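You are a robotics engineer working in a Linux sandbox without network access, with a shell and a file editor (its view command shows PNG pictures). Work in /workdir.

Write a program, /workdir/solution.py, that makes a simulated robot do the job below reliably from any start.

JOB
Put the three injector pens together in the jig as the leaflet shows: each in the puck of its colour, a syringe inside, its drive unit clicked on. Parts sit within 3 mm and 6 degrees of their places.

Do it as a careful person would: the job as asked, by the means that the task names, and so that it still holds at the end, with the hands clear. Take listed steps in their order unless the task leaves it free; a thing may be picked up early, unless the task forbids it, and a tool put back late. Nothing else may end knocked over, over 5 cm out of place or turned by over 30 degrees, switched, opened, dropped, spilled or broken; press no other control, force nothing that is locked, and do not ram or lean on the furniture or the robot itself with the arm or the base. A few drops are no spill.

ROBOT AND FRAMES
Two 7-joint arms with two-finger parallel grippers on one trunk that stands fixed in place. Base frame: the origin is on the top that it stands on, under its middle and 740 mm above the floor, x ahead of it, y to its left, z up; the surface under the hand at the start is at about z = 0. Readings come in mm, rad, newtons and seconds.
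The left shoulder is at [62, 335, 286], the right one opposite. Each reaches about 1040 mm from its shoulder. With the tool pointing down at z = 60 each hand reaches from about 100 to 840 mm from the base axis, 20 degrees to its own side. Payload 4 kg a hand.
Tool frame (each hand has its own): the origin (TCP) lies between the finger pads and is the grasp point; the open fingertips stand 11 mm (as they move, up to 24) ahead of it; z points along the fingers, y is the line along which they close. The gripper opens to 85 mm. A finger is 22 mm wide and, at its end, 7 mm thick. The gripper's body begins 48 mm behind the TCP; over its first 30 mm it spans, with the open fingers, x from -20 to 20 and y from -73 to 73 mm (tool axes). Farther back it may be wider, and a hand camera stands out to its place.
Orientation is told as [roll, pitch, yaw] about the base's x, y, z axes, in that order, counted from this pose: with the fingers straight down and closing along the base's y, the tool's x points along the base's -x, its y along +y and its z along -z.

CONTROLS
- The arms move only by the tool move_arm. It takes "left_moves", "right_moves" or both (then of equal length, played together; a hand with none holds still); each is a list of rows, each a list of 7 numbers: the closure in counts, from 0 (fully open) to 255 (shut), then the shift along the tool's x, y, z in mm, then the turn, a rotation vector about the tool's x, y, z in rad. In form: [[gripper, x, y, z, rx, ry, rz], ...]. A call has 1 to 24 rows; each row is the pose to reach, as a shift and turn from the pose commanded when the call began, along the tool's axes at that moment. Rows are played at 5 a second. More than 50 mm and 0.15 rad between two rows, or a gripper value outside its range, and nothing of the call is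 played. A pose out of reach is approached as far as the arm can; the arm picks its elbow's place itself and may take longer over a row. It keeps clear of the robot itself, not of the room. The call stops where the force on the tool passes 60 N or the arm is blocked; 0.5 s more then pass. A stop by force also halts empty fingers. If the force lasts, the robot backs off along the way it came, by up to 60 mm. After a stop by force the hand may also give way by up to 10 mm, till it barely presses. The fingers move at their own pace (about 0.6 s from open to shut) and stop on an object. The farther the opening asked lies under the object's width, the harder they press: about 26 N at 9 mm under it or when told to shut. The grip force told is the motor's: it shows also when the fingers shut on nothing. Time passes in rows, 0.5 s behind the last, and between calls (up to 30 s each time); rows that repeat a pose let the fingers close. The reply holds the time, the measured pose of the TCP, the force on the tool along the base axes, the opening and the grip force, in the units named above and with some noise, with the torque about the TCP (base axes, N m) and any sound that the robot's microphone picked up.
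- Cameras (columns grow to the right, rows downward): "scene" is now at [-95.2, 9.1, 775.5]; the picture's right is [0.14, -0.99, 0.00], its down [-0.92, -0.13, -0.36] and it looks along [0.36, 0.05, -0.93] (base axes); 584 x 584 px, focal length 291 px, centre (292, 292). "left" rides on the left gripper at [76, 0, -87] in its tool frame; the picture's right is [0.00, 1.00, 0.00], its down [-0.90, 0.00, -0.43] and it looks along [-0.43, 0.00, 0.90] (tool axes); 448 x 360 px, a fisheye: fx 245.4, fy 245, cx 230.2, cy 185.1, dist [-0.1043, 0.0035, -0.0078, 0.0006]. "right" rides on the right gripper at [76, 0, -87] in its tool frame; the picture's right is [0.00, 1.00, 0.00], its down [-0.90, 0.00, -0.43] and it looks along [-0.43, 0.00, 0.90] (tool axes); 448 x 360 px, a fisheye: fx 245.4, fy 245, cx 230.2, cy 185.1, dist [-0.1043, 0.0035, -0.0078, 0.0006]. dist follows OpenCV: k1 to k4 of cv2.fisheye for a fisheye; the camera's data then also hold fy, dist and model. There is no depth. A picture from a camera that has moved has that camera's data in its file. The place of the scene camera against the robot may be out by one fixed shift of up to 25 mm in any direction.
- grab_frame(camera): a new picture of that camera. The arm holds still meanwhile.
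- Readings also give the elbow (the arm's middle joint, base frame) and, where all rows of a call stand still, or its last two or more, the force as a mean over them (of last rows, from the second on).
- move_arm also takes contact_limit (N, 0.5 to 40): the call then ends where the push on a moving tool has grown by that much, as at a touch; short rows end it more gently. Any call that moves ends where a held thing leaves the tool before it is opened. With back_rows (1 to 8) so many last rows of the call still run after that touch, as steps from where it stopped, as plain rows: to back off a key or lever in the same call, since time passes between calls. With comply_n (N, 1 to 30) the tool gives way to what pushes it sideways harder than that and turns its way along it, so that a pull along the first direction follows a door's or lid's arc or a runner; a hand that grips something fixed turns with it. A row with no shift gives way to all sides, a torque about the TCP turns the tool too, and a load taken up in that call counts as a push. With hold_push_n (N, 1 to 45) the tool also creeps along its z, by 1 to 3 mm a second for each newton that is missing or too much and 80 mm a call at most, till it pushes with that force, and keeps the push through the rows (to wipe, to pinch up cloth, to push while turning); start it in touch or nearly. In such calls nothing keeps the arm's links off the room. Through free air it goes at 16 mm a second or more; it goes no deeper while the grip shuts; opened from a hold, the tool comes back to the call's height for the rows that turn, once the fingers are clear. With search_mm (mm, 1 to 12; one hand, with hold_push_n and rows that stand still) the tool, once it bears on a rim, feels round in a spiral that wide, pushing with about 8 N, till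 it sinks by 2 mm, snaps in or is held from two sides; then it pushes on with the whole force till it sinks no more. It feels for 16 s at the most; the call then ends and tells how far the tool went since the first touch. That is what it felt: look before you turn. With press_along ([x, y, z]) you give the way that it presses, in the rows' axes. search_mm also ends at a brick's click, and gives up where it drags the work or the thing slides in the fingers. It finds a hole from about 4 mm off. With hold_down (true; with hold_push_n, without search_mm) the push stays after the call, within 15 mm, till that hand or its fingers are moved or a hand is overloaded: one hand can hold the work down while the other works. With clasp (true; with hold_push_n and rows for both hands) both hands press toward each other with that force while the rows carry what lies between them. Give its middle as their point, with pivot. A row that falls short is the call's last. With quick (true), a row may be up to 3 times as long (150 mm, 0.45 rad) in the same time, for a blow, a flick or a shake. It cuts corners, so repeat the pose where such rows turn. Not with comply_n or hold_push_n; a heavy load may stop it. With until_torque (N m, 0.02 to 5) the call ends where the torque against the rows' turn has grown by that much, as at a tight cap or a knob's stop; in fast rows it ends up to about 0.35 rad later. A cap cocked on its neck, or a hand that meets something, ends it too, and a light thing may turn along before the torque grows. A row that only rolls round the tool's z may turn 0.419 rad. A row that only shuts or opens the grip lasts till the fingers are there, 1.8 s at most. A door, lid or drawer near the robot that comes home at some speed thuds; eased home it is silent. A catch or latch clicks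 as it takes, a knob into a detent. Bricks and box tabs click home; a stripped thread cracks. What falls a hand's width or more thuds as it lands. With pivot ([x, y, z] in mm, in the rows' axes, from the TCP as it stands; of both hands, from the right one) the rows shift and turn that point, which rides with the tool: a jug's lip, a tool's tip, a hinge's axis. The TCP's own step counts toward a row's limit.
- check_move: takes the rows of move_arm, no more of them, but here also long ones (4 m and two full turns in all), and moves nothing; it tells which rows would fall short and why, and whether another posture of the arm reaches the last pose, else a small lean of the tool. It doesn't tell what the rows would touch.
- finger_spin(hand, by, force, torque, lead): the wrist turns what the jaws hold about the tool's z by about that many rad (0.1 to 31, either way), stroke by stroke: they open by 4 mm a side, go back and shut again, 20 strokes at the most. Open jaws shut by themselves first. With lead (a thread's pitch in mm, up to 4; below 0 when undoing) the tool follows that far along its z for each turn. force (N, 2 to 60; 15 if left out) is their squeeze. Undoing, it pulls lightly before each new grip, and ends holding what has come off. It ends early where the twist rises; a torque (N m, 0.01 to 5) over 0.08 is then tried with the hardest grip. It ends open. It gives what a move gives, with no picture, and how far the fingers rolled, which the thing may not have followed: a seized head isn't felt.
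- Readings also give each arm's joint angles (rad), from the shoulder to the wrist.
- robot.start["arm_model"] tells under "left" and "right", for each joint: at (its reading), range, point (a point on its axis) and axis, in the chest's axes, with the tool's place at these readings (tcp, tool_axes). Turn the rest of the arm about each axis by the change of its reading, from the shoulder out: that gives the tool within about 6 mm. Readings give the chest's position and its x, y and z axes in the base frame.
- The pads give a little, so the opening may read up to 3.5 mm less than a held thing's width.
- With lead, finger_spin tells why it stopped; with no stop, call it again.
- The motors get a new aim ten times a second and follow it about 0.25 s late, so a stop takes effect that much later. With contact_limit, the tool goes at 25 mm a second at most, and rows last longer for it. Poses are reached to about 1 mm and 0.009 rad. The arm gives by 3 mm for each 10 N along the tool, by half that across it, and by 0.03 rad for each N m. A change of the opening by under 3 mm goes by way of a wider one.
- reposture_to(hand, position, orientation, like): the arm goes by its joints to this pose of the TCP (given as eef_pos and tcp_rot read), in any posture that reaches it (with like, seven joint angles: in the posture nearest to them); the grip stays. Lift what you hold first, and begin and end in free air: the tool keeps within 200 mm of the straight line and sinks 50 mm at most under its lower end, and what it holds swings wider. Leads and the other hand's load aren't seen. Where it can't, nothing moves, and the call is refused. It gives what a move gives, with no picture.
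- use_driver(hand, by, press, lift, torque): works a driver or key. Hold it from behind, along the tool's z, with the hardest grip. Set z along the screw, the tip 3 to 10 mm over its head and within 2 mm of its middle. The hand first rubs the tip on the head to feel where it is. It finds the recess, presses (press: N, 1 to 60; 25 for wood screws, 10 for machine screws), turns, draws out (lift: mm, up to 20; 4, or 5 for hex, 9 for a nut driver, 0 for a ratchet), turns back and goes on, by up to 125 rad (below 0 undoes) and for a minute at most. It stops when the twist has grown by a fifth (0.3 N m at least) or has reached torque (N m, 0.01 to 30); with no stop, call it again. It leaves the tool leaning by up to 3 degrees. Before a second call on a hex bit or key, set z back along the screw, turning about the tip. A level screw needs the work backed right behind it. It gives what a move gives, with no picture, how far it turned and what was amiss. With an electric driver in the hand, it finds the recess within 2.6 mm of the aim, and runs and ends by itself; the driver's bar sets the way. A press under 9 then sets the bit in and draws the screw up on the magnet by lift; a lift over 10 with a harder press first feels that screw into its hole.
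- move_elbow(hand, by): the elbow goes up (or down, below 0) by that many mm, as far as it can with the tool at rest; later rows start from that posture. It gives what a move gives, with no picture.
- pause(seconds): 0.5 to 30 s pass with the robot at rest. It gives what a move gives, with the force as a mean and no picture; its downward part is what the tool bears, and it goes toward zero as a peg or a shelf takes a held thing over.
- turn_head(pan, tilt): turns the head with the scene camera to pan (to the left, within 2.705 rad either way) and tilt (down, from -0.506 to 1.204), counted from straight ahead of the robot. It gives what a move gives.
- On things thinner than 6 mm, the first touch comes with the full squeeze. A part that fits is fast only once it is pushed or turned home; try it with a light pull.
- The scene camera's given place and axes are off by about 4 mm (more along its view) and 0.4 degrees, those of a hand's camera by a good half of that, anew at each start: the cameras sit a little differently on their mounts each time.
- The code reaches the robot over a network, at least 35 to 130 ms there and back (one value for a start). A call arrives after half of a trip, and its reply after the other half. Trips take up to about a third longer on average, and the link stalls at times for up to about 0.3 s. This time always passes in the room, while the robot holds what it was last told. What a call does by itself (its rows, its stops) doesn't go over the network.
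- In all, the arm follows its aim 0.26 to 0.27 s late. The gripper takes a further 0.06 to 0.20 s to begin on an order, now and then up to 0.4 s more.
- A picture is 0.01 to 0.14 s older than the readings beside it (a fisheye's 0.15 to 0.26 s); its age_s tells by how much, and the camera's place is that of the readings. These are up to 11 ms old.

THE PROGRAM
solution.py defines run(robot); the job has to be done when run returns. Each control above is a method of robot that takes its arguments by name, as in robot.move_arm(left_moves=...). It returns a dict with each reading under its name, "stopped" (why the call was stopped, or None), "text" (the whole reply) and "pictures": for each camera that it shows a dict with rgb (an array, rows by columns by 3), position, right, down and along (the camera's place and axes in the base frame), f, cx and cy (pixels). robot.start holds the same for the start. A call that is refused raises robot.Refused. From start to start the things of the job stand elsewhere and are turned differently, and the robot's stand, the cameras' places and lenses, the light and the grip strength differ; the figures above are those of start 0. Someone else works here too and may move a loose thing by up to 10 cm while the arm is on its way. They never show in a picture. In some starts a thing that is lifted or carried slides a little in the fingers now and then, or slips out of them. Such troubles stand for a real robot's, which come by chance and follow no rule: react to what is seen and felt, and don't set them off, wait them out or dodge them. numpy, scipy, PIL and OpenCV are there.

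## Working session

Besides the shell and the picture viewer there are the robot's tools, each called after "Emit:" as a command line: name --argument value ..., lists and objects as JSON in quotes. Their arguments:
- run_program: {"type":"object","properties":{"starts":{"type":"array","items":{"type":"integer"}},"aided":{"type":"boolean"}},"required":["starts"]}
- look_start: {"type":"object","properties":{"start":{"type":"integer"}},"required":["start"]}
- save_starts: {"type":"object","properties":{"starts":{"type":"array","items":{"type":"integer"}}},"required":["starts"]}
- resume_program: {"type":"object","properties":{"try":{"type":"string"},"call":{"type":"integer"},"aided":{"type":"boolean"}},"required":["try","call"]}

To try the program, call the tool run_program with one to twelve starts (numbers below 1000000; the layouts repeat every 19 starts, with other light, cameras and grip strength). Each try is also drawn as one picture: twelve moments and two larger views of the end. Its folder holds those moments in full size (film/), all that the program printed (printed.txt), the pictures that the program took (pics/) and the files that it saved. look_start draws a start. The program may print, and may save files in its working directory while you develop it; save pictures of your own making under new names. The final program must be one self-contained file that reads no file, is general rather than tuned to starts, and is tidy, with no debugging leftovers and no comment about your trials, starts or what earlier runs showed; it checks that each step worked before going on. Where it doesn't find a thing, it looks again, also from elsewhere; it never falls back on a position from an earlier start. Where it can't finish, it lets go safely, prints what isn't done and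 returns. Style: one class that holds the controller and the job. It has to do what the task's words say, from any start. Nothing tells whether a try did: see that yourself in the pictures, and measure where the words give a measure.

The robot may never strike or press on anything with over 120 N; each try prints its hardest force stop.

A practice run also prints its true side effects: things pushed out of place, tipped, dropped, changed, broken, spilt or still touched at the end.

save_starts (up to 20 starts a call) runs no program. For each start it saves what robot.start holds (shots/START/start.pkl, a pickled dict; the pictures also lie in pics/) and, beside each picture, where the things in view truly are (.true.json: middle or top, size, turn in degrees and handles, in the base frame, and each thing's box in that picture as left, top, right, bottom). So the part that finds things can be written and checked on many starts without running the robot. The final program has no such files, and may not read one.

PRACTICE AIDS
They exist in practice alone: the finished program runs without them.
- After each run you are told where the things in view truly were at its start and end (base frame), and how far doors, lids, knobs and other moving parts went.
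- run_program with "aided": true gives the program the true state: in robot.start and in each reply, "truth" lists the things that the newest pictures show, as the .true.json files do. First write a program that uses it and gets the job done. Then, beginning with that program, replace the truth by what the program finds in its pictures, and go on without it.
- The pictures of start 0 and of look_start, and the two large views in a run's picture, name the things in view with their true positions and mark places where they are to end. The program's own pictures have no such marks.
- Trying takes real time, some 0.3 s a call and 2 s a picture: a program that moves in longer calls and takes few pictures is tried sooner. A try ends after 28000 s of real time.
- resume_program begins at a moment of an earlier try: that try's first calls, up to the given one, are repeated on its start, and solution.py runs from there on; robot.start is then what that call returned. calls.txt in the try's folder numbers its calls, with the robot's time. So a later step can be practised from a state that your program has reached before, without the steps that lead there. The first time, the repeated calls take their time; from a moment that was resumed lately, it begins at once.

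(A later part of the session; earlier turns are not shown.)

View /tmp/a.png

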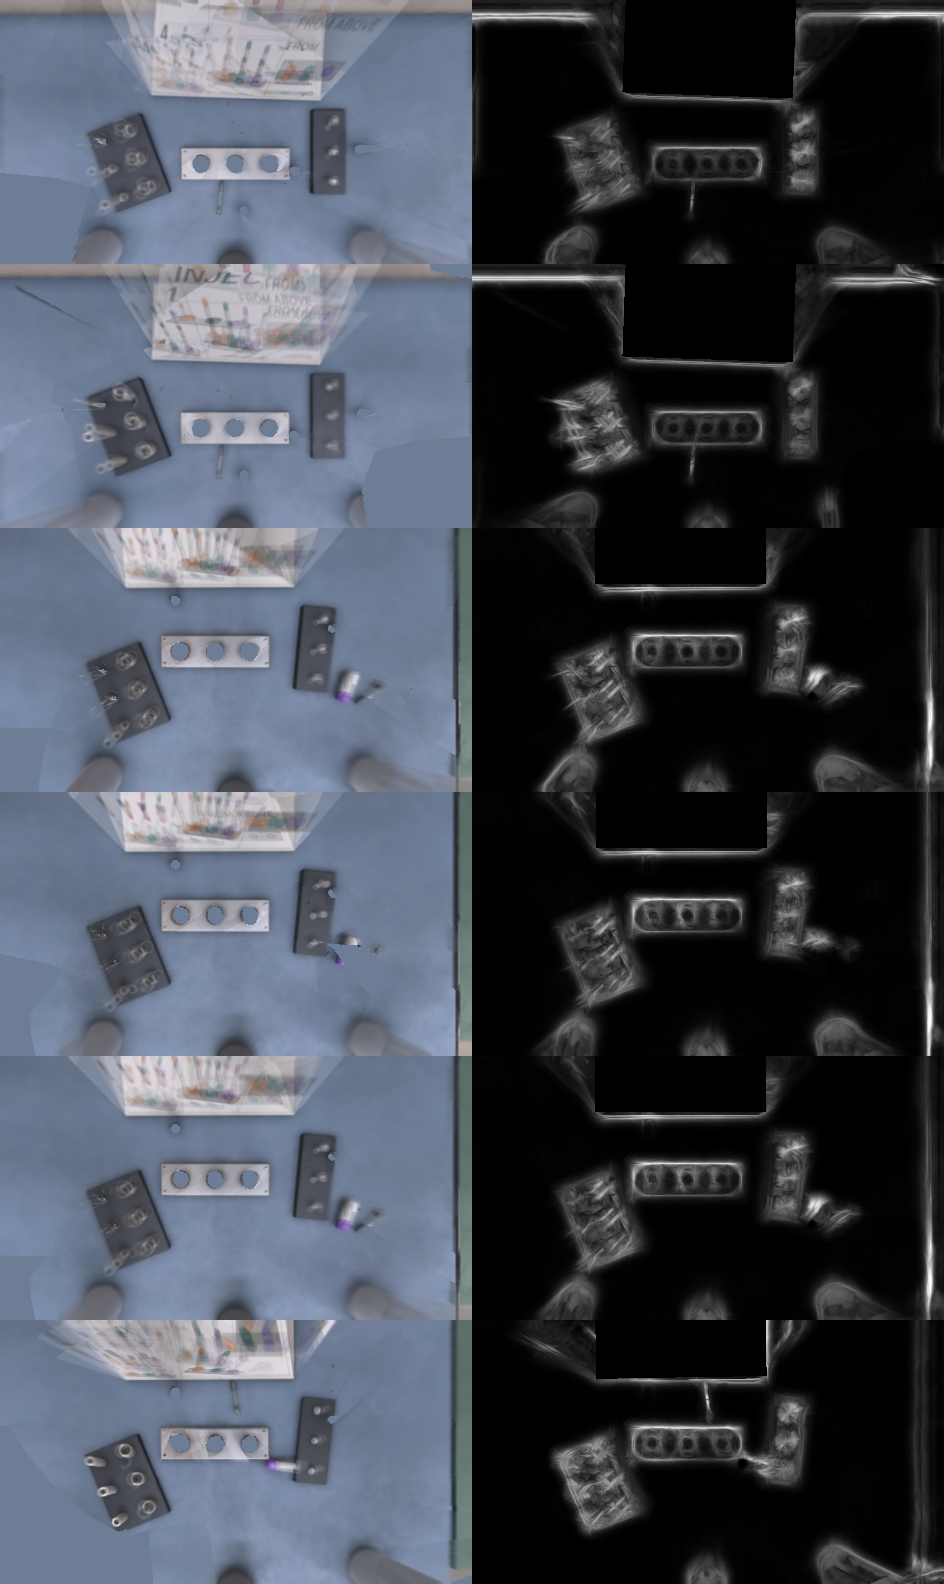

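```bash
cd /workdir && ls src dev && wc -l src/* && cat src/p0_*.py src/p1_*.py
```

```text
dev:
a1.py
a2.py
axes.pkl
base.py
cal0.npy
cam.py
crop.py
ds.py
e1.py
e2.py
e3.py
e4.py
e5.py
e6.py
e7.py
e8.py
e9.py
ed.py
fit1.py
kin.py
lg.sh
lines.py
mont.py
mounts.pkl
off.py
q.py
src_old
src_v2
t1.py
t2.py
t3.py
t4.py
tr.py
tr2.py
tr3.py
tr4.py
u1.py
u2.py
u3.py
u4.py
u5.py
u6.py
u7.py
u8.py
u9.py
v0.py
v1.py
v10.py
v11.py
v12.py
v2.py
v3.py
v4.py
v5.py
v6.py
v7.py
v8.py
v9.py
vt.py
wrap.py

src:
p0_head.py
p1_camera.py
p2_motion.py
p3_plan.py
p4_vision.py
p5_find.py
p6_job.py
  223 src/p0_head.py
   29 src/p1_camera.py
  150 src/p2_motion.py
  188 src/p3_plan.py
  176 src/p4_vision.py
  235 src/p5_find.py
  318 src/p6_job.py
 1319 total
"""Assemble three injector pens in their jig with a two-armed robot.

The hand cameras survey the table, and outline models of the parts are fitted to their pictures.
The leaflet's order is followed: all shells, all syringes, all drive units. Each part is measured
again before it is gripped and before it is put in, goes in under a force limit, and is checked
afterwards. After any mishap the table is surveyed anew and the step is repeated.

Lengths are in mm and angles in rad, in the base frame unless said otherwise. Every part is a
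body of revolution; its pose is its foot (the end that is down in the finished pen) and its axis.
"""
from types import SimpleNamespace as Record

import cv2
import numpy as np
from scipy.optimize import least_squares
from scipy.spatial.transform import Rotation

X, Y, UP = np.eye(3)
DOWN = np.diag([-1.0, 1.0, -1.0])  # the tool's axes with the fingers straight down
YAWS = np.radians(np.arange(0, 360, 10))
BLOCKED = 100.0  # the cost of a pose that cannot be taken

# The robot.
SIDE = {"left": 1, "right": -1}
SHOULDER = {hand: np.array([60.0, 330.0 * side, 286.0]) for hand, side in SIDE.items()}
UPPER_ARM, FOREARM, WRIST = 420.8, 314.3, 309.5
LENS, GAZE = np.array([76.0, 0.0, -87.0]), np.array([-0.26, 0.0, 0.97])  # tool frame; past the fingers
# Poses (x, y, z, yaw) of the left hand, mirrored for the right: where it waits, and surveys from.
PARK = (380, 590, 295, -1.6)
SURVEY = (PARK, (450, 250, 295, 3.1), (330, 30, 295, 1.6), (280, -170, 295, 1.4), (280, -170, 295, -2.1))

# The things of the job.
STEPS = ("shell", "syringe", "drive")
COLOURS = ("orange", "teal", "purple")
SORTS = (*((kind, colour) for kind in ("shell", "drive") for colour in COLOURS), ("syringe", None))
LENGTH = {"shell": 90.0, "syringe": 80.0, "drive": 74.0, "puck": 24.0, "cup": 16.0, "tube": 36.0, "peg": 12.0}
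RADIUS = {"shell": 10.5, "syringe": 5.5, "drive": 10.5, "puck": 22.5, "cup": 15.2, "tube": 9.7, "peg": 8.0}
BAND = {"drive": (54.0, 74.0), "shell": (0.0, 38.0), "syringe": (79.0, 80.0)}  # the telling stretch
FLANGE, NECK, BORE = 7.3, 8.3, 8.7  # radii: a syringe's flange, a shell's neck, a drive unit's bore
PLATE, BOARD = 10.0, 12.0  # tops of the jig's plate and of the two boards
HIDDEN = {None: 0.0, "puck": 24.0, "cup": 16.0, "tube": 38.0}  # how much of a part its holder hides
SEAT = {"shell": 10.0, "syringe": 22.0, "drive": 88.0}  # heights of the feet in a finished pen
RIM = {"shell": 34.0, "syringe": 100.0, "drive": 100.0}  # heights of the rims that the feet pass
SEEN = 0.2  # the least score of a thing that is there
# The boards: half length and width, and the rows of holders on them.
BOARDS = (((105, 70), {"cup": -35, "tube": 35}), ((105, 40), {"peg": 0}))
HOLDER_PITCH = 70.0
LEAFLET = Record(half_width=210.0, height=268.0, lean=0.47)

# Looks against the bare table (log brightness, log red/green, log blue/green) and their spreads.
LOOK = {"orange": ((-0.2, 0.68, -0.8), (0.7, 0.22, 0.35)),
        "teal": ((-0.4, -0.65, -0.09), (0.7, 0.26, 0.12)),
        "purple": ((-0.4, 0.44, 0.48), (0.7, 0.16, 0.19)),
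        "white": ((0.1, 0.13, -0.135), (0.35, 0.04, 0.04)),
        "cream": ((0.05, 0.15, -0.17), (0.4, 0.04, 0.04)),
        "frosted": ((0.0, 0.11, -0.125), (0.28, 0.04, 0.04)),
        "flange": ((0.17, 0.07, -0.125), (0.13, 0.03, 0.03)),
        "glass": ((-0.12, 0.07, -0.13), (0.22, 0.05, 0.05)),
        "streak": ((-0.2, 0.07, -0.11), (0.28, 0.06, 0.06)),
        "rubber": ((-0.4, 0.11, -0.125), (0.22, 0.04, 0.045))}
# Outlines. A line is a stretch of both sides, or the near or far half of a rim that faces the top or
# the foot. It has a height, a radius and a material, and its shading: how much a step in brightness
# toward the material speaks for it, and how much a bright ridge does.
LINES = {
    "shell": [("sides", (0, 38), 10.5, "colour", -0.1, 0.1), ("sides", (38, 78), 10.5, "frosted", 0.05, 0.05),
              ("sides", (78, 90), 8.2, "frosted", 0.0, 0.0), ("near foot", 0, 10.5, "colour", 0.1, -0.1),
              ("far foot", 0, 10.5, "colour", 0.0, 0.0), ("near top", 38, 10.5, "colour", -0.25, 0.05),
              ("near top", 78, 9.5, "frosted", -0.1, 0.15), ("near top", 90, 7.2, "frosted", -0.05, 0.2),
              ("far top", 90, 7.2, "frosted", -0.1, 0.3)],
    "syringe": [("sides", (0, 24), 4.0, "rubber", -0.05, -0.2), ("sides", (24, 62), 5.4, "glass", -0.1, -0.3),
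                ("sides", (62, 73), 5.0, "rubber", -0.15, 0.05), ("near foot", 0, 4.0, "rubber", 0.0, -0.15),
                ("far foot", 0, 4.0, "rubber", -0.05, -0.15), ("near top", 24, 4.0, "rubber", -0.3, 0.05),
                ("near foot", 62, 4.6, "rubber", -0.2, 0.2), ("near top", 73, 4.6, "rubber", 0.15, 0.1),
                ("near foot", 79, 7.3, "flange", 0.4, -0.05), ("far top", 80, 7.3, "flange", 0.25, 0.05)],
    "drive": [("sides", (0, 54), 10.5, "white", 0.1, 0.2), ("sides", (54, 74), 10.5, "colour", -0.1, 0.25),
              ("near foot", 0, 10.5, "white", 0.05, -0.15), ("far foot", 0, 10.5, "white", 0.0, -0.05),
              ("near foot", 54, 10.5, "colour", -0.2, -0.05), ("near top", 73, 10.2, "colour", 0.15, -0.05),
              ("far top", 73, 10.2, "colour", -0.15, 0.15)],
    "puck": [("sides", (0, 24), 22.5, "colour", 0.0, -0.05), ("near foot", 0, 22.5, "colour", -0.1, 0.05),
             ("near top", 24, 22.5, "colour", -0.1, 0.0), ("far top", 24, 22.5, "colour", 0.0, 0.0),
             ("near top", 24, 11.7, "colour", 0.0, 0.0)],
    "cup": [("sides", (0, 16), 15.2, "cream", 0.0, -0.05), ("near foot", 0, 15.2, "cream", 0.0, -0.1),
            ("near top", 16, 11.5, "cream", -0.2, 0.1), ("far top", 16, 15.2, "cream", 0.0, 0.0)],
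    "tube": [("sides", (0, 36), 9.7, "cream", 0.0, -0.05), ("near foot", 0, 9.7, "cream", 0.0, -0.2),
             ("near top", 36, 5.9, "cream", -0.05, 0.05), ("far top", 36, 9.7, "cream", 0.0, 0.0)]}


def norm(v):
    return np.sqrt(np.einsum("...i,...i", v, v))


def unit(v):
    return v / np.maximum(norm(v), 1e-9)[..., None]


def turn(vector):
    return Rotation.from_rotvec(vector).as_matrix()


def rotvec(matrix):
    return Rotation.from_matrix(matrix).as_rotvec()


def swing(a, b):
    """The shortest turn that takes direction a to direction b."""
    normal = np.cross(a, b)
    return unit(normal) * np.arctan2(norm(normal), a @ b)


def level(angle):
    """The level direction of that bearing."""
    return np.stack([np.cos(angle), np.sin(angle), np.zeros_like(angle)], -1)


def eased(rows):
    """Shares of a way that takes so many rows at full speed, begun and ended gently."""
    count = int(np.ceil(rows + 2)) if rows > 0.05 else 0
    speeds = np.minimum(np.minimum(np.arange(count), np.arange(count)[::-1]) + 1, 3)
    return np.cumsum(speeds) / max(speeds.sum(), 1)


def frame(yaw, pitch=0.0):
    """The base's axes, pitched about y and then yawed."""
    return Rotation.from_euler("ZY", np.stack(np.broadcast_arrays(yaw, pitch), -1)).as_matrix()


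def tool(yaw, pitch=0.0):
    """The tool's axes: fingers down, pitched about the closing line, then yawed."""
    return frame(yaw, pitch) @ DOWN


def bearing(v):
    return np.arctan2(v[..., 1], v[..., 0])


def changed(record, **changes):
    return Record(**{**vars(record), **changes})


def upright(kind, colour, foot):
    return Record(kind=kind, colour=colour, foot=foot, axis=UP, holder=None)


def seated(kind, puck):
    """A part of this kind as it is to end in that puck."""
    return Record(kind=kind, colour=None if kind == "syringe" else puck.colour, foot=np.array([*puck.foot[:2], SEAT[kind]]),
                  axis=UP, holder="puck" if kind == "shell" else None)


def middle(part):
    return part.foot + part.axis * LENGTH[part.kind] / 2


def carried(part, place, axes):
    """A part that is given in the tool frame, with the tool at this pose."""
    return changed(part, foot=place + axes @ part.foot, axis=axes @ part.axis)


def in_tool(part, place, axes):
    """The reverse of `carried`."""
    return changed(part, foot=(part.foot - place) @ axes, axis=part.axis @ axes)


def fingertip(gap):
    """How far the fingertips stand ahead of the TCP at this opening."""
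    return 11 + 0.92 * (np.sqrt(57.15 ** 2 - (gap / 2 - 4.6) ** 2) - 42.8)


def hand_spheres(gap):
    """The hand, its camera and the wrist as spheres (x, y, z, radius) in the tool frame."""
    h, tip = gap / 2, fingertip(gap)
    half = [(x, h + 3.5, tip - z, 4) for x in (-7, 0, 7) for z in (4, 12, 20, 28, 36)]
    half += [(x, y, tip, 0) for x in (-11, 11) for y in (h, h + 7)]
    half += [(x, h + 9, tip - z, 6) for x in (-4, 4) for z in (22, 34)]
    for t in np.linspace(0, 1, 4):
        half += [(x, h + 8 + t * (4.7 - h), tip - 45 + t * (-32 - tip), 7) for x in (-13, 13)]
        half += [(x, h + 25 + t * (37 - h), tip - 49 + t * (-31 - tip), 7) for x in (-7, 7)]
    half += [(0, h + 16, tip - 46, 9), (0, 18, -68, 20), (0, 48, -80, 14), (62, 22, -165, 26)]
    body = [(0, 0, -68, 20), (0, 0, -110, 40), (76, 0, -97, 24), (48, 0, -118, 18)]
    body += [(0, 0, z, 48) for z in (-160, -210, -260, -310)]
    return np.vstack([half, np.array(half) * (1, -1, 1, 1), body])


def joints(hand, place, axes):
    """The arm's joint angles for tool poses, with the elbow up, and the room that is left.

    A room of 1 or more is comfortable; below 0 the pose is out of bounds.
    """
    reach = place - WRIST * axes[..., 2] - SHOULDER[hand]
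    span, azimuth, side = norm(reach), bearing(reach), SIDE[hand]
    c = np.clip(span, 120, 734)
    elbow = np.arccos((c * c - UPPER_ARM ** 2 - FOREARM ** 2) / (2 * UPPER_ARM * FOREARM))
    lift = np.arccos(reach[..., 2] / span) - np.arccos((UPPER_ARM ** 2 + c * c - FOREARM ** 2) / (2 * UPPER_ARM * c))
    m = np.swapaxes(frame(azimuth, lift + elbow), -1, -2) @ axes * (-1, -1, 1)
    twist, bend = side * np.arctan2(m[..., 1, 2], m[..., 0, 2]), np.arccos(np.clip(m[..., 2, 2], -1, 1))
    roll = side * np.arctan2(m[..., 2, 1], -m[..., 2, 0])
    room = np.min([(span - 255) / 80, (722 - span) / 60, (lift + 0.1) / 0.35, (2.0 - abs(azimuth)) / 0.5,
                   (1.7 - abs(twist)) / 0.5, (bend - 0.3) / 0.3, (1.95 - bend) / 0.3, (2.65 - abs(roll)) / 0.6], axis=0)
    return np.stack([-side * azimuth, lift, 0 * span, elbow, twist, bend, roll], -1), room


def outline(lines):
    """Points on a part's outline, in axes whose x points at the camera and whose z is the part's.

    Each has a tangent (with the material on its left), the end that must face the camera for
    the point to show (0 if it always shows), and the material and shading of its line.
    """
    rows = []
    for shape, height, radius, material, *shading in lines:
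        if shape == "sides":
            for z in np.linspace(height[0] + 2, height[1] - 2, int(np.ptp(height) / 5) + 1):
                rows += [((0, side * radius, z), (0, 0, side), 0, material, shading) for side in (1, -1)]
        else:
            half, end, count = (1 if "near" in shape else -1), (1 if "top" in shape else -1), 2 * np.ceil(radius / 2.2)
            for x, y, _ in half * level(np.pi * ((np.arange(count) + 0.5) / count - 0.5)):
                tangent = half * end * np.array([y, -x, 0])
                rows.append(((radius * x, radius * y, height), tangent, end * (half < 0), material, shading))
    points, tangents, ends, materials, shading = zip(*rows)
    return Record(points=np.float32(points), tangents=np.float32(tangents), ends=np.array(ends),
                  materials=materials, shading=np.float32(shading))


OUTLINE = {kind: outline(lines) for kind, lines in LINES.items()}


def project(view, points):
    """Pixels of these points in a hand camera's fisheye picture."""
    q = (np.float32(points) - np.float32(view.place)) @ np.float32(view.axes)
    spread = norm(q[..., :2]) + 1e-6
    angle = np.minimum(np.arctan2(spread, q[..., 2]), 1.35)
    bent = angle * np.polyval(view.lens, angle * angle)
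    return q[..., :2] * (bent / spread)[..., None] * view.focal + view.centre


def sample(image, pixels):
    return cv2.remap(image, np.float32(pixels), None, cv2.INTER_LINEAR)


def tones(rgb):
    """Log brightness and the two log colour ratios of table-relative colours."""
    r, g, b = (np.log(rgb[..., channel] + 0.07) for channel in range(3))
    return np.stack([(r + g + b) / 3 - 0.07, r - g, b - g], -1)


def likeness(tone, look):
    """How well tones fit a look, from 0 to 1."""
    return np.exp(-0.5 * norm((tone - look[..., 0, :]) / look[..., 1, :]) ** 2)


CELL = 2.5
TABLE = np.stack(np.meshgrid(np.arange(20, 680, CELL), np.arange(-590, 590, CELL), [0.0]), -1)[:, :, 0]
SLIDING = np.array([[1.0, 0, 0, 1, 0, 0], [0, 1, 0, 0, 1, 0]])  # the freedom of a thing that stands
```

```bash
cd /workdir && cat src/p2_*.py src/p3_*.py
```

```text
class PenAssembler:
    """The controller and the job. One hand works at a time; the other waits at the side.

    A step that goes wrong raises RuntimeError.
    """

    def __init__(self, robot):
        self.robot, self.state = robot, robot.start
        self.random = np.random.default_rng(0)
        self.hand, self.gap = "left", 85.0
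        self.aimed = self.pose()  # the pose that the working hand was last told
        self.heard = ""
        self.mount = {}  # per hand: how its camera truly sits
        self.views = []  # what was seen in and since the last survey
        self.leaflet, self.slabs, self.holders = None, [], []
        self.pucks = {}
        self.loose = []  # parts that are still to be fitted
        self.fitted = {}  # (kind, colour of the pen): part
        self.pen = None  # the colour of the pen in work
        self.held = None  # the part in the hand, in the tool frame
        self.unsure = False  # whether a mishap has left the state of the table unknown
        self.unease = dict.fromkeys(SIDE, 0.0)  # grows as a hand fails, and makes plans vary

    # ------------------------------------------------------------------ moving

    def reading(self, name):
        return np.array(self.state[f"{self.hand}_{name}"], float)

    def pose(self):
        return self.reading("eef_pos"), Rotation.from_euler("xyz", self.reading("tcp_rot")).as_matrix() @ DOWN

    def take_reply(self, reply):
        """Keep the readings of a call that moved the arm, and count on from where it now is."""
        self.state = reply
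        self.aimed = self.pose()
        self.heard += " ".join(line for line in reply["text"].splitlines() if line.startswith("heard"))

    def play(self, poses, rest=0, **feel):
        """Move the hand through the poses, one a row. Tells whether a touch ended the move."""
        poses = list(poses) + [poses[-1]] * rest
        counts = np.interp(self.gap, [0, 35.5, 52.6, 85], [255, 150, 100, 0])
        for first in range(0, len(poses), 20):
            (origin, basis), batch = self.aimed, poses[first:first + 20]
            rows = np.array([[counts, *(place - origin) @ basis, *rotvec(basis.T @ axes)] for place, axes in batch])
            self.take_reply(self.robot.move_arm(**{f"{self.hand}_moves": rows.tolist()}, **feel))
            stopped = self.state["stopped"]
            if stopped and (not feel or "left the tool" in stopped):
                raise RuntimeError(stopped)
            if stopped or "hold_push_n" in feel:
                return True
            (place, axes), (goal, goal_axes) = self.pose(), batch[-1]
            slip, twist = place - goal, rotvec(axes @ goal_axes.T)
            if norm(slip) < 3 and norm(twist) < 0.03:
                self.aimed = goal + 0.3 * slip, turn(0.3 * twist) @ goal_axes
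            elif norm(slip) > 12 or norm(twist) > 0.1:
                raise RuntimeError("the arm fell short of its aim")
        return False

    def line(self, place, axes=None, step=25.0, rest=0, **feel):
        """Move straight to a pose. Tells whether a touch ended the move."""
        origin, basis = self.aimed
        twist = np.zeros(3) if axes is None else rotvec(axes @ basis.T)
        count = int(np.ceil(max(norm(place - origin) / step, norm(twist) / 0.09, 1)))
        shares = np.arange(1, count + 1) / count
        return self.play([(origin + (place - origin) * t, turn(twist * t) @ basis) for t in shares], rest, **feel)

    def rise(self, height, **options):
        return self.line(self.aimed[0] + UP * height, **options)

    def settle(self, place, axes):
        """Move to a pose nearby, and once or twice more if the hand is not right there."""
        for _ in range(3):
            self.line(place, axes, step=12, rest=1)
            if norm((self.pose()[0] - place) * (1, 1, 0.5)) < 0.7:
                break

    def press(self, force, **feel):
        """Push straight down with that force."""
        self.play([self.aimed], rest=8, hold_push_n=force, press_along=(-self.aimed[1][2]).tolist(), **feel)

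    def set_fingers(self, gap):
        self.gap = gap
        self.play([self.aimed], rest=2)

    def polar(self, place, axes, roll):
        """A pose as the wrist's bearing and distance from the shoulder, the tool's yaw and its lean.

        Of the yaws that differ by full turns, the one that goes with this wrist roll is given.
        """
        reach = place - WRIST * axes[:, 2] - SHOULDER[self.hand]
        lean = swing(-UP, axes[:, 2])
        about = bearing(reach) + np.pi - SIDE[self.hand] * roll
        yaw = about + (bearing(turn(-lean) @ -axes[:, 0]) - about + np.pi) % (2 * np.pi) - np.pi
        return np.array([bearing(reach), norm(reach[:2]), yaw, *lean[:2]])

    def travel(self, place, axes):
        """Go to a pose: straight up, round the shoulder above everything, and straight down."""
        origin, basis = self.aimed
        start = self.polar(origin, basis, self.reading("joint angles")[6])
        change = self.polar(place, axes, joints(self.hand, place, axes)[0][6]) - start

        def arc(shares):
            azimuth, radius, yaw, *lean = (start + np.outer(shares, change)).T
            turns = turn(np.c_[(*lean, 0 * yaw)]) @ tool(yaw)
            return SHOULDER[self.hand] + radius[:, None] * level(azimuth) + WRIST * turns[..., 2], turns

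        length = 20 * norm(np.diff(arc(np.linspace(0, 1, 21))[0][:, :2], axis=0)).max()
        length = np.hypot(length, place[2] - origin[2])
        shares = eased(max(length / 38, (abs(change[2]) + norm(change[3:])) / 0.115, 0.1))
        (places, turns), spheres = arc(shares), self.spheres()
        lowest = (turns[:, 2] @ spheres[:, :3].T - spheres[:, 3]).min()
        for height in np.arange(118 - lowest, 420, 12):
            up, down = max(height - origin[2], 0), max(height - place[2], 0)
            places[:, 2] = np.interp(shares, (0, 1), (origin[2] + up, place[2] + down))
            if self.clearance(places, turns, spheres).min() > 12:
                break
        path = [(origin + UP * up * t, basis) for t in eased(up / 36)]
        path += zip(places, turns)
        path += [(place + UP * down * (1 - t), axes) for t in eased(down / 36)]
        self.play(path, rest=1)
        if 0.6 < abs(self.reading("joint angles")[2]) < 1.4:
            self.take_reply(self.robot.move_elbow(hand=self.hand, by=200))
            self.line(place, axes, rest=1)

    def station(self, x, y, z, yaw):
        side = SIDE[self.hand]
        return np.array([x, y * side, z], float), tool(yaw * side)

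    def unfold(self):
        """Lift the hand high and take it to its own side, with the elbow up."""
        self.rise(380 - self.aimed[0][2])
        place, axes = self.station(400, 560, 380, 3.7 - 1.5 * np.sign(self.reading("joint angles")[6]))
        self.take_reply(self.robot.reposture_to(
            hand=self.hand, position=place.tolist(), like=joints(self.hand, place, axes)[0].tolist(),
            orientation=Rotation.from_matrix(axes @ DOWN).as_euler("xyz").tolist()))

    def park(self):
        self.gap = 0.0
        if abs(self.reading("joint angles")[2]) > 1.4:
            self.unfold()
        self.travel(*self.station(*PARK))

    def use(self, hand):
        """Make this hand the working one."""
        if hand != self.hand:
            self.park()
            self.hand = hand
            self.aimed = self.pose()

    # ------------------------------------------------------------------ planning

    def spheres(self):
        """The hand, with what it holds, as spheres in the tool frame."""
        if not self.held:
            return hand_spheres(self.gap)
        part, radius = self.held, RADIUS[self.held.kind]
        along = np.linspace(radius, LENGTH[part.kind] - radius, 7)
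        return np.vstack([hand_spheres(2 * radius), np.c_[part.foot + np.outer(along, part.axis), [radius] * 7]])

    def clearance(self, places, axes, spheres, skip=None):
        """The least distance of the spheres from the things around, for each pose of the tool.

        The small spheres of the fingers may come close to a surface from above, where a touch is
        felt and does no harm, so that height counts many times over for them.
        """
        points = np.float32(places[:, None] + spheres[:, :3] @ np.swapaxes(axes, -1, -2))
        radii, z = spheres[:, 3], points[..., 2]
        gaps = [(-1000.0, z)]  # for each thing: how far beside it, and how far above it
        rods = [(part.foot, part.axis * LENGTH[part.kind], RADIUS[part.kind])
                for part in (*self.pucks.values(), *self.holders, *self.loose, *self.fitted.values())
                if part is not skip]
        rods += [(place * (1, 1, 0), 700 * UP, 60) for place in (0 * UP, *SHOULDER.values())]
        for foot, rod, radius in rods:
            offset, flat = points[..., :2] - np.float32(foot[:2]), np.float32(rod[:2])
            share = np.clip(offset @ flat / (flat @ flat), 0, 1) if norm(flat) > 10 else np.float32(rod[2] > 0)
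            top = foot[2] + share * rod[2] + radius * norm(flat) / norm(rod)
            gaps.append((norm(offset - share[..., None] * flat) - radius, z - top))
        for centre, yaw, half, top in self.slabs:
            gaps.append(((abs((points - centre) @ frame(yaw))[..., :2] - half).max(-1), z - top))
        if self.leaflet:
            gaps.append((self.before_leaflet(points), z - LEAFLET.height))
        distances = [np.hypot(np.maximum(beside, 0), np.maximum(above, 0)) + np.minimum(np.maximum(beside, above), 0)
                     + 13 * (radii <= 4) * np.maximum(above - radii, 0) for beside, above in gaps]
        return (np.min(distances, axis=0) - radii).min(-1)

    def before_leaflet(self, points):
        """How far the points are in front of the leaning leaflet, or beside it."""
        x, y, z = np.moveaxis((points - self.leaflet.foot) @ frame(self.leaflet.yaw, LEAFLET.lean), -1, 0)
        return np.maximum(-x, abs(y) - LEAFLET.half_width)

    def strain(self, places, axes, gap, skip=None):
        """For each hand, the cost of these poses: little room in the arm, or little room around."""
        clear = self.clearance(places, axes, hand_spheres(gap), skip)
        costs = {}
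        for hand in SIDE:
            lifted = places + UP * np.maximum(215 - places[:, 2:], 0)
            room = np.minimum(joints(hand, places, axes)[1], joints(hand, lifted, axes)[1])
            costs[hand] = (3 * np.maximum(1 - room, 0) ** 2 + 8 * np.maximum(1 - clear / 18, 0) ** 2
                           + BLOCKED * ((room < 0) | (clear < 1.5 + 2 * self.unease[hand] * self.random.random()))
                           + self.unease[hand] * self.random.random(len(places)))
        return costs

    @staticmethod
    def grip(part, pitch, along, contact, **more):
        """The part in the tool frame: pitched about the closing line, that point of it at `contact`."""
        axis = np.array([np.sin(pitch), 0, -np.cos(pitch)])
        return changed(part, foot=contact - along * axis, axis=axis, holder=None, contact=contact, pitch=pitch, **more)

    def corner_grip(self, part, pitch, along, bite, gap, cost):
        """A grip in which the fingertips' corner reaches past the part's axis by that share of its radius."""
        radius = RADIUS[part.kind]
        inward, tip = np.sign(pitch) * np.array([np.cos(pitch), 0, np.sin(pitch)]), fingertip(min(2 * radius, gap))
        corner, farthest = np.array([11 * np.sin(2 * pitch), 0, tip]), 11 * abs(inward[0]) + tip * inward[2]
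        contact = corner + inward * (farthest - bite * radius - corner @ inward)
        return self.grip(part, pitch, along, contact, width=2 * radius, gap=gap, cost=cost + abs(along - 50) / 10)

    def grips(self, part):
        """Ways to hold the part: deep between the pads or, where the table is in the way, by their corner."""
        width = 2 * RADIUS[part.kind]
        if part.axis[2] > 0.95:
            along, depth, width = (79.3, 11, 2 * FLANGE) if part.kind == "syringe" else (60, 5, width)
            return [self.grip(part, pitch, along, depth * UP, width=width, gap=width + spare, cost=4 * abs(pitch) + cost)
                    for pitch in np.radians(np.arange(-45, 46, 15)) for spare, cost in ((20, 0), (9, 2))]
        pitches = np.radians(np.outer((1, -1), (42, 52, 70, 90, 110, 130, 15, 30))).T.ravel()
        deep = [self.grip(part, pitch, 60, 7 * UP, width=width, gap=width + 14, cost=0) for pitch in pitches]
        return deep + [self.corner_grip(part, pitch, along, bite, width + spare, 1 + 8 * (0.88 - bite) + cost)
                       for pitch in pitches[:-4] for along in (50, 62, 36) for bite in (0.88, 0.6)
                       for spare, cost in ((14, 0), (7, 2))]

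    def takes(self, part, grip, skip=None):
        """The tool's poses that grip the part in this way, and their costs for each hand."""
        axes = frame(bearing(part.axis), np.arccos(np.clip(part.axis[2], -1, 1))) @ tool(YAWS, grip.pitch)
        axes = axes[(axes[:, 2, 2] < -0.5) & (abs(axes[:, 2, 1]) < 0.55)]
        if not len(axes):
            return None
        places = part.foot - axes @ grip.foot
        costs = self.strain(places, axes, grip.gap, skip or part)
        return places, axes, {hand: cost + 5 * abs(axes[:, 2, 1]) for hand, cost in costs.items()}

    @staticmethod
    def release_height(grip, goal):
        """The lowest that the foot can go at an upright goal with the fingers above its rim."""
        corners = np.array([[x, 0, fingertip(grip.width)] for x in (-11, 11)])
        return max(goal.place[2], goal.rim + 2 - ((corners - grip.foot) @ grip.axis).min())

    def puts(self, grip, goals, skip=None):
        """The tool's poses that bring the gripped part to one of the goals, and their costs."""
        places, axes, extra = [], [], []
        for goal in goals:
            if goal.upright:
                turns = tool(YAWS) @ turn(swing(grip.axis, -UP))
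                places.append([*goal.place[:2], self.release_height(grip, goal)] - turns @ grip.foot)
            else:
                turns = tool(YAWS, np.clip(grip.pitch - np.copysign(np.pi / 2, grip.pitch), -0.9, 0.9))
                rise = abs(turns[0, 2] @ grip.axis)
                height = rise * LENGTH[grip.kind] / 2 + np.sqrt(1 - rise ** 2) * (RADIUS[grip.kind] + 1)
                places.append(goal.place + UP * height - turns @ middle(grip))
            axes.append(turns)
            extra.append(goal.cost + BLOCKED * (turns[:, 2, 2] > -0.5) + 6 * np.maximum(turns[:, 2, 2] + 0.75, 0))
        places, axes = np.concatenate(places), np.concatenate(axes)
        costs = self.strain(places, axes, grip.gap, skip)
        return places, axes, {hand: cost + np.concatenate(extra) for hand, cost in costs.items()}

    def plan(self, part, grips, goals=()):
        """The easiest of these grips that can take the part to one of the goals, or None."""
        best = Record(cost=BLOCKED)
        for grip in sorted(grips, key=lambda grip: grip.cost):
            takes = self.takes(part, grip) if grip.cost < best.cost else None
            if not takes or grip.cost + min(cost.min() for cost in takes[2].values()) > best.cost:
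                continue
            put_costs = self.puts(grip, goals, part)[2] if goals else dict.fromkeys(SIDE, 0)
            for hand, costs in takes[2].items():
                roll = joints(hand, *takes[:2])[0][:, 6]
                costs = costs + grip.cost + np.min(put_costs[hand]) + 0.1 * abs(roll) + self.unease[hand] + (hand != self.hand)
                index = costs.argmin()
                if costs[index] < best.cost:
                    best = Record(cost=costs[index], hand=hand, grip=grip, place=takes[0][index], axes=takes[1][index])
        return best if best.cost < BLOCKED else None

    def plan_rake(self, part):
        """How to set the fingertips astride a fallen part and draw it to where it can be gripped, or None."""
        radius, length = RADIUS[part.kind], LENGTH[part.kind]
        plan = self.plan(part, [self.corner_grip(part, pitch, length / 2 + along, -0.8, 1.2 * radius, abs(np.cos(pitch)))
                                for pitch in np.radians((90, -90, 65, -65, 115, -115)) for along in (0, 12, -12, 24, -24)])
        if not plan:
            return None
        body = np.c_[plan.grip.foot + np.outer(np.linspace(radius, length - radius, 7), plan.grip.axis), [radius - 1.2] * 7]
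        spheres, best = np.vstack([hand_spheres(plan.grip.gap), body]), np.inf
        upright_grips = [self.corner_grip(part, pitch, 50, 0.6, 2 * radius + 14, 0) for pitch in np.radians((90, -45, 70, -70))]
        for shift in (way * distance for way in level(YAWS[::3]) for distance in (30, 55, 90)):
            places = plan.place + np.outer((0.25, 0.5, 0.75, 1), shift) + UP
            if self.clearance(places, np.array([plan.axes] * 4), spheres, part).min() > 0:
                there = changed(part, foot=part.foot + shift)
                takes = filter(None, (self.takes(there, grip, part) for grip in upright_grips))
                cost = sum(min(min(costs.min() for costs in take[2].values()), 12) for take in takes)
                cost += norm(shift) / 30 + 3 * self.random.random()
                if cost < best:
                    best, plan.shift = cost, shift
        return plan if best < np.inf else None

    def plan_put(self, goals):
        """The easiest pose of the working hand that has the held part at one of the goals."""
        places, axes, costs = self.puts(self.held, goals)
        roll = joints(self.hand, places, axes)[0][:, 6]
        index = (costs[self.hand] + 0.2 * abs(roll - self.reading("joint angles")[6])).argmin()
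        if costs[self.hand][index] >= BLOCKED:
            raise RuntimeError(f"no way to put the {self.held.kind} down")
        return places[index], axes[index]

    def free_spots(self, part, upright):
        """Goals on the open table, away from the pucks."""
        places = TABLE[44:180:6, 96:380:6].reshape(-1, 3)
        axes = np.broadcast_to(np.eye(3), (len(places), 3, 3))
        flat = np.c_[40 * level(YAWS[::3]) + 6 * UP, [5.0] * 12]
        bare = self.clearance(places, axes, flat, part) > 0
        space = self.clearance(places, axes, np.array([[0, 0, 100, 50.0]]), part)
        from_jig = np.min([norm((places - puck.foot)[:, :2]) for puck in self.pucks.values()], axis=0)
        costs = 20 * ~bare + np.maximum(45 - space, 0) / 8 + np.maximum(120 - from_jig, 0) / 10
        costs += (norm(places - (300, 0, 0)) + norm(places - part.foot)) / 300 + sum(self.unease.values()) * self.random.random(len(places))
        goals = []
        for _ in range(3):
            index = costs.argmin()
            goals.append(Record(place=places[index], upright=upright, rim=0, cost=costs[index]))
            costs[norm(places - places[index]) < 90] = np.inf
        return goals

    def viewpoints(self, target, distances):
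        """Poses from which the working hand's camera sees the target, spread round it."""
        azimuth = bearing(target - SHOULDER[self.hand])
        for distance, about in zip(distances, np.linspace(5.1, 1.2, len(distances))):
            offsets, extras = (grid.ravel() for grid in np.meshgrid(np.linspace(-0.6, 0.6, 7), (0, 40, 80)))
            axes = tool(azimuth + SIDE[self.hand] * (about + offsets))
            places = target - axes @ LENS - (axes @ GAZE) * (distance + extras[:, None])
            costs = self.strain(places, axes, 0.0)[self.hand] + abs(offsets) + extras / 30
            if costs.min() < BLOCKED:
                yield places[costs.argmin()], axes[costs.argmin()]
```

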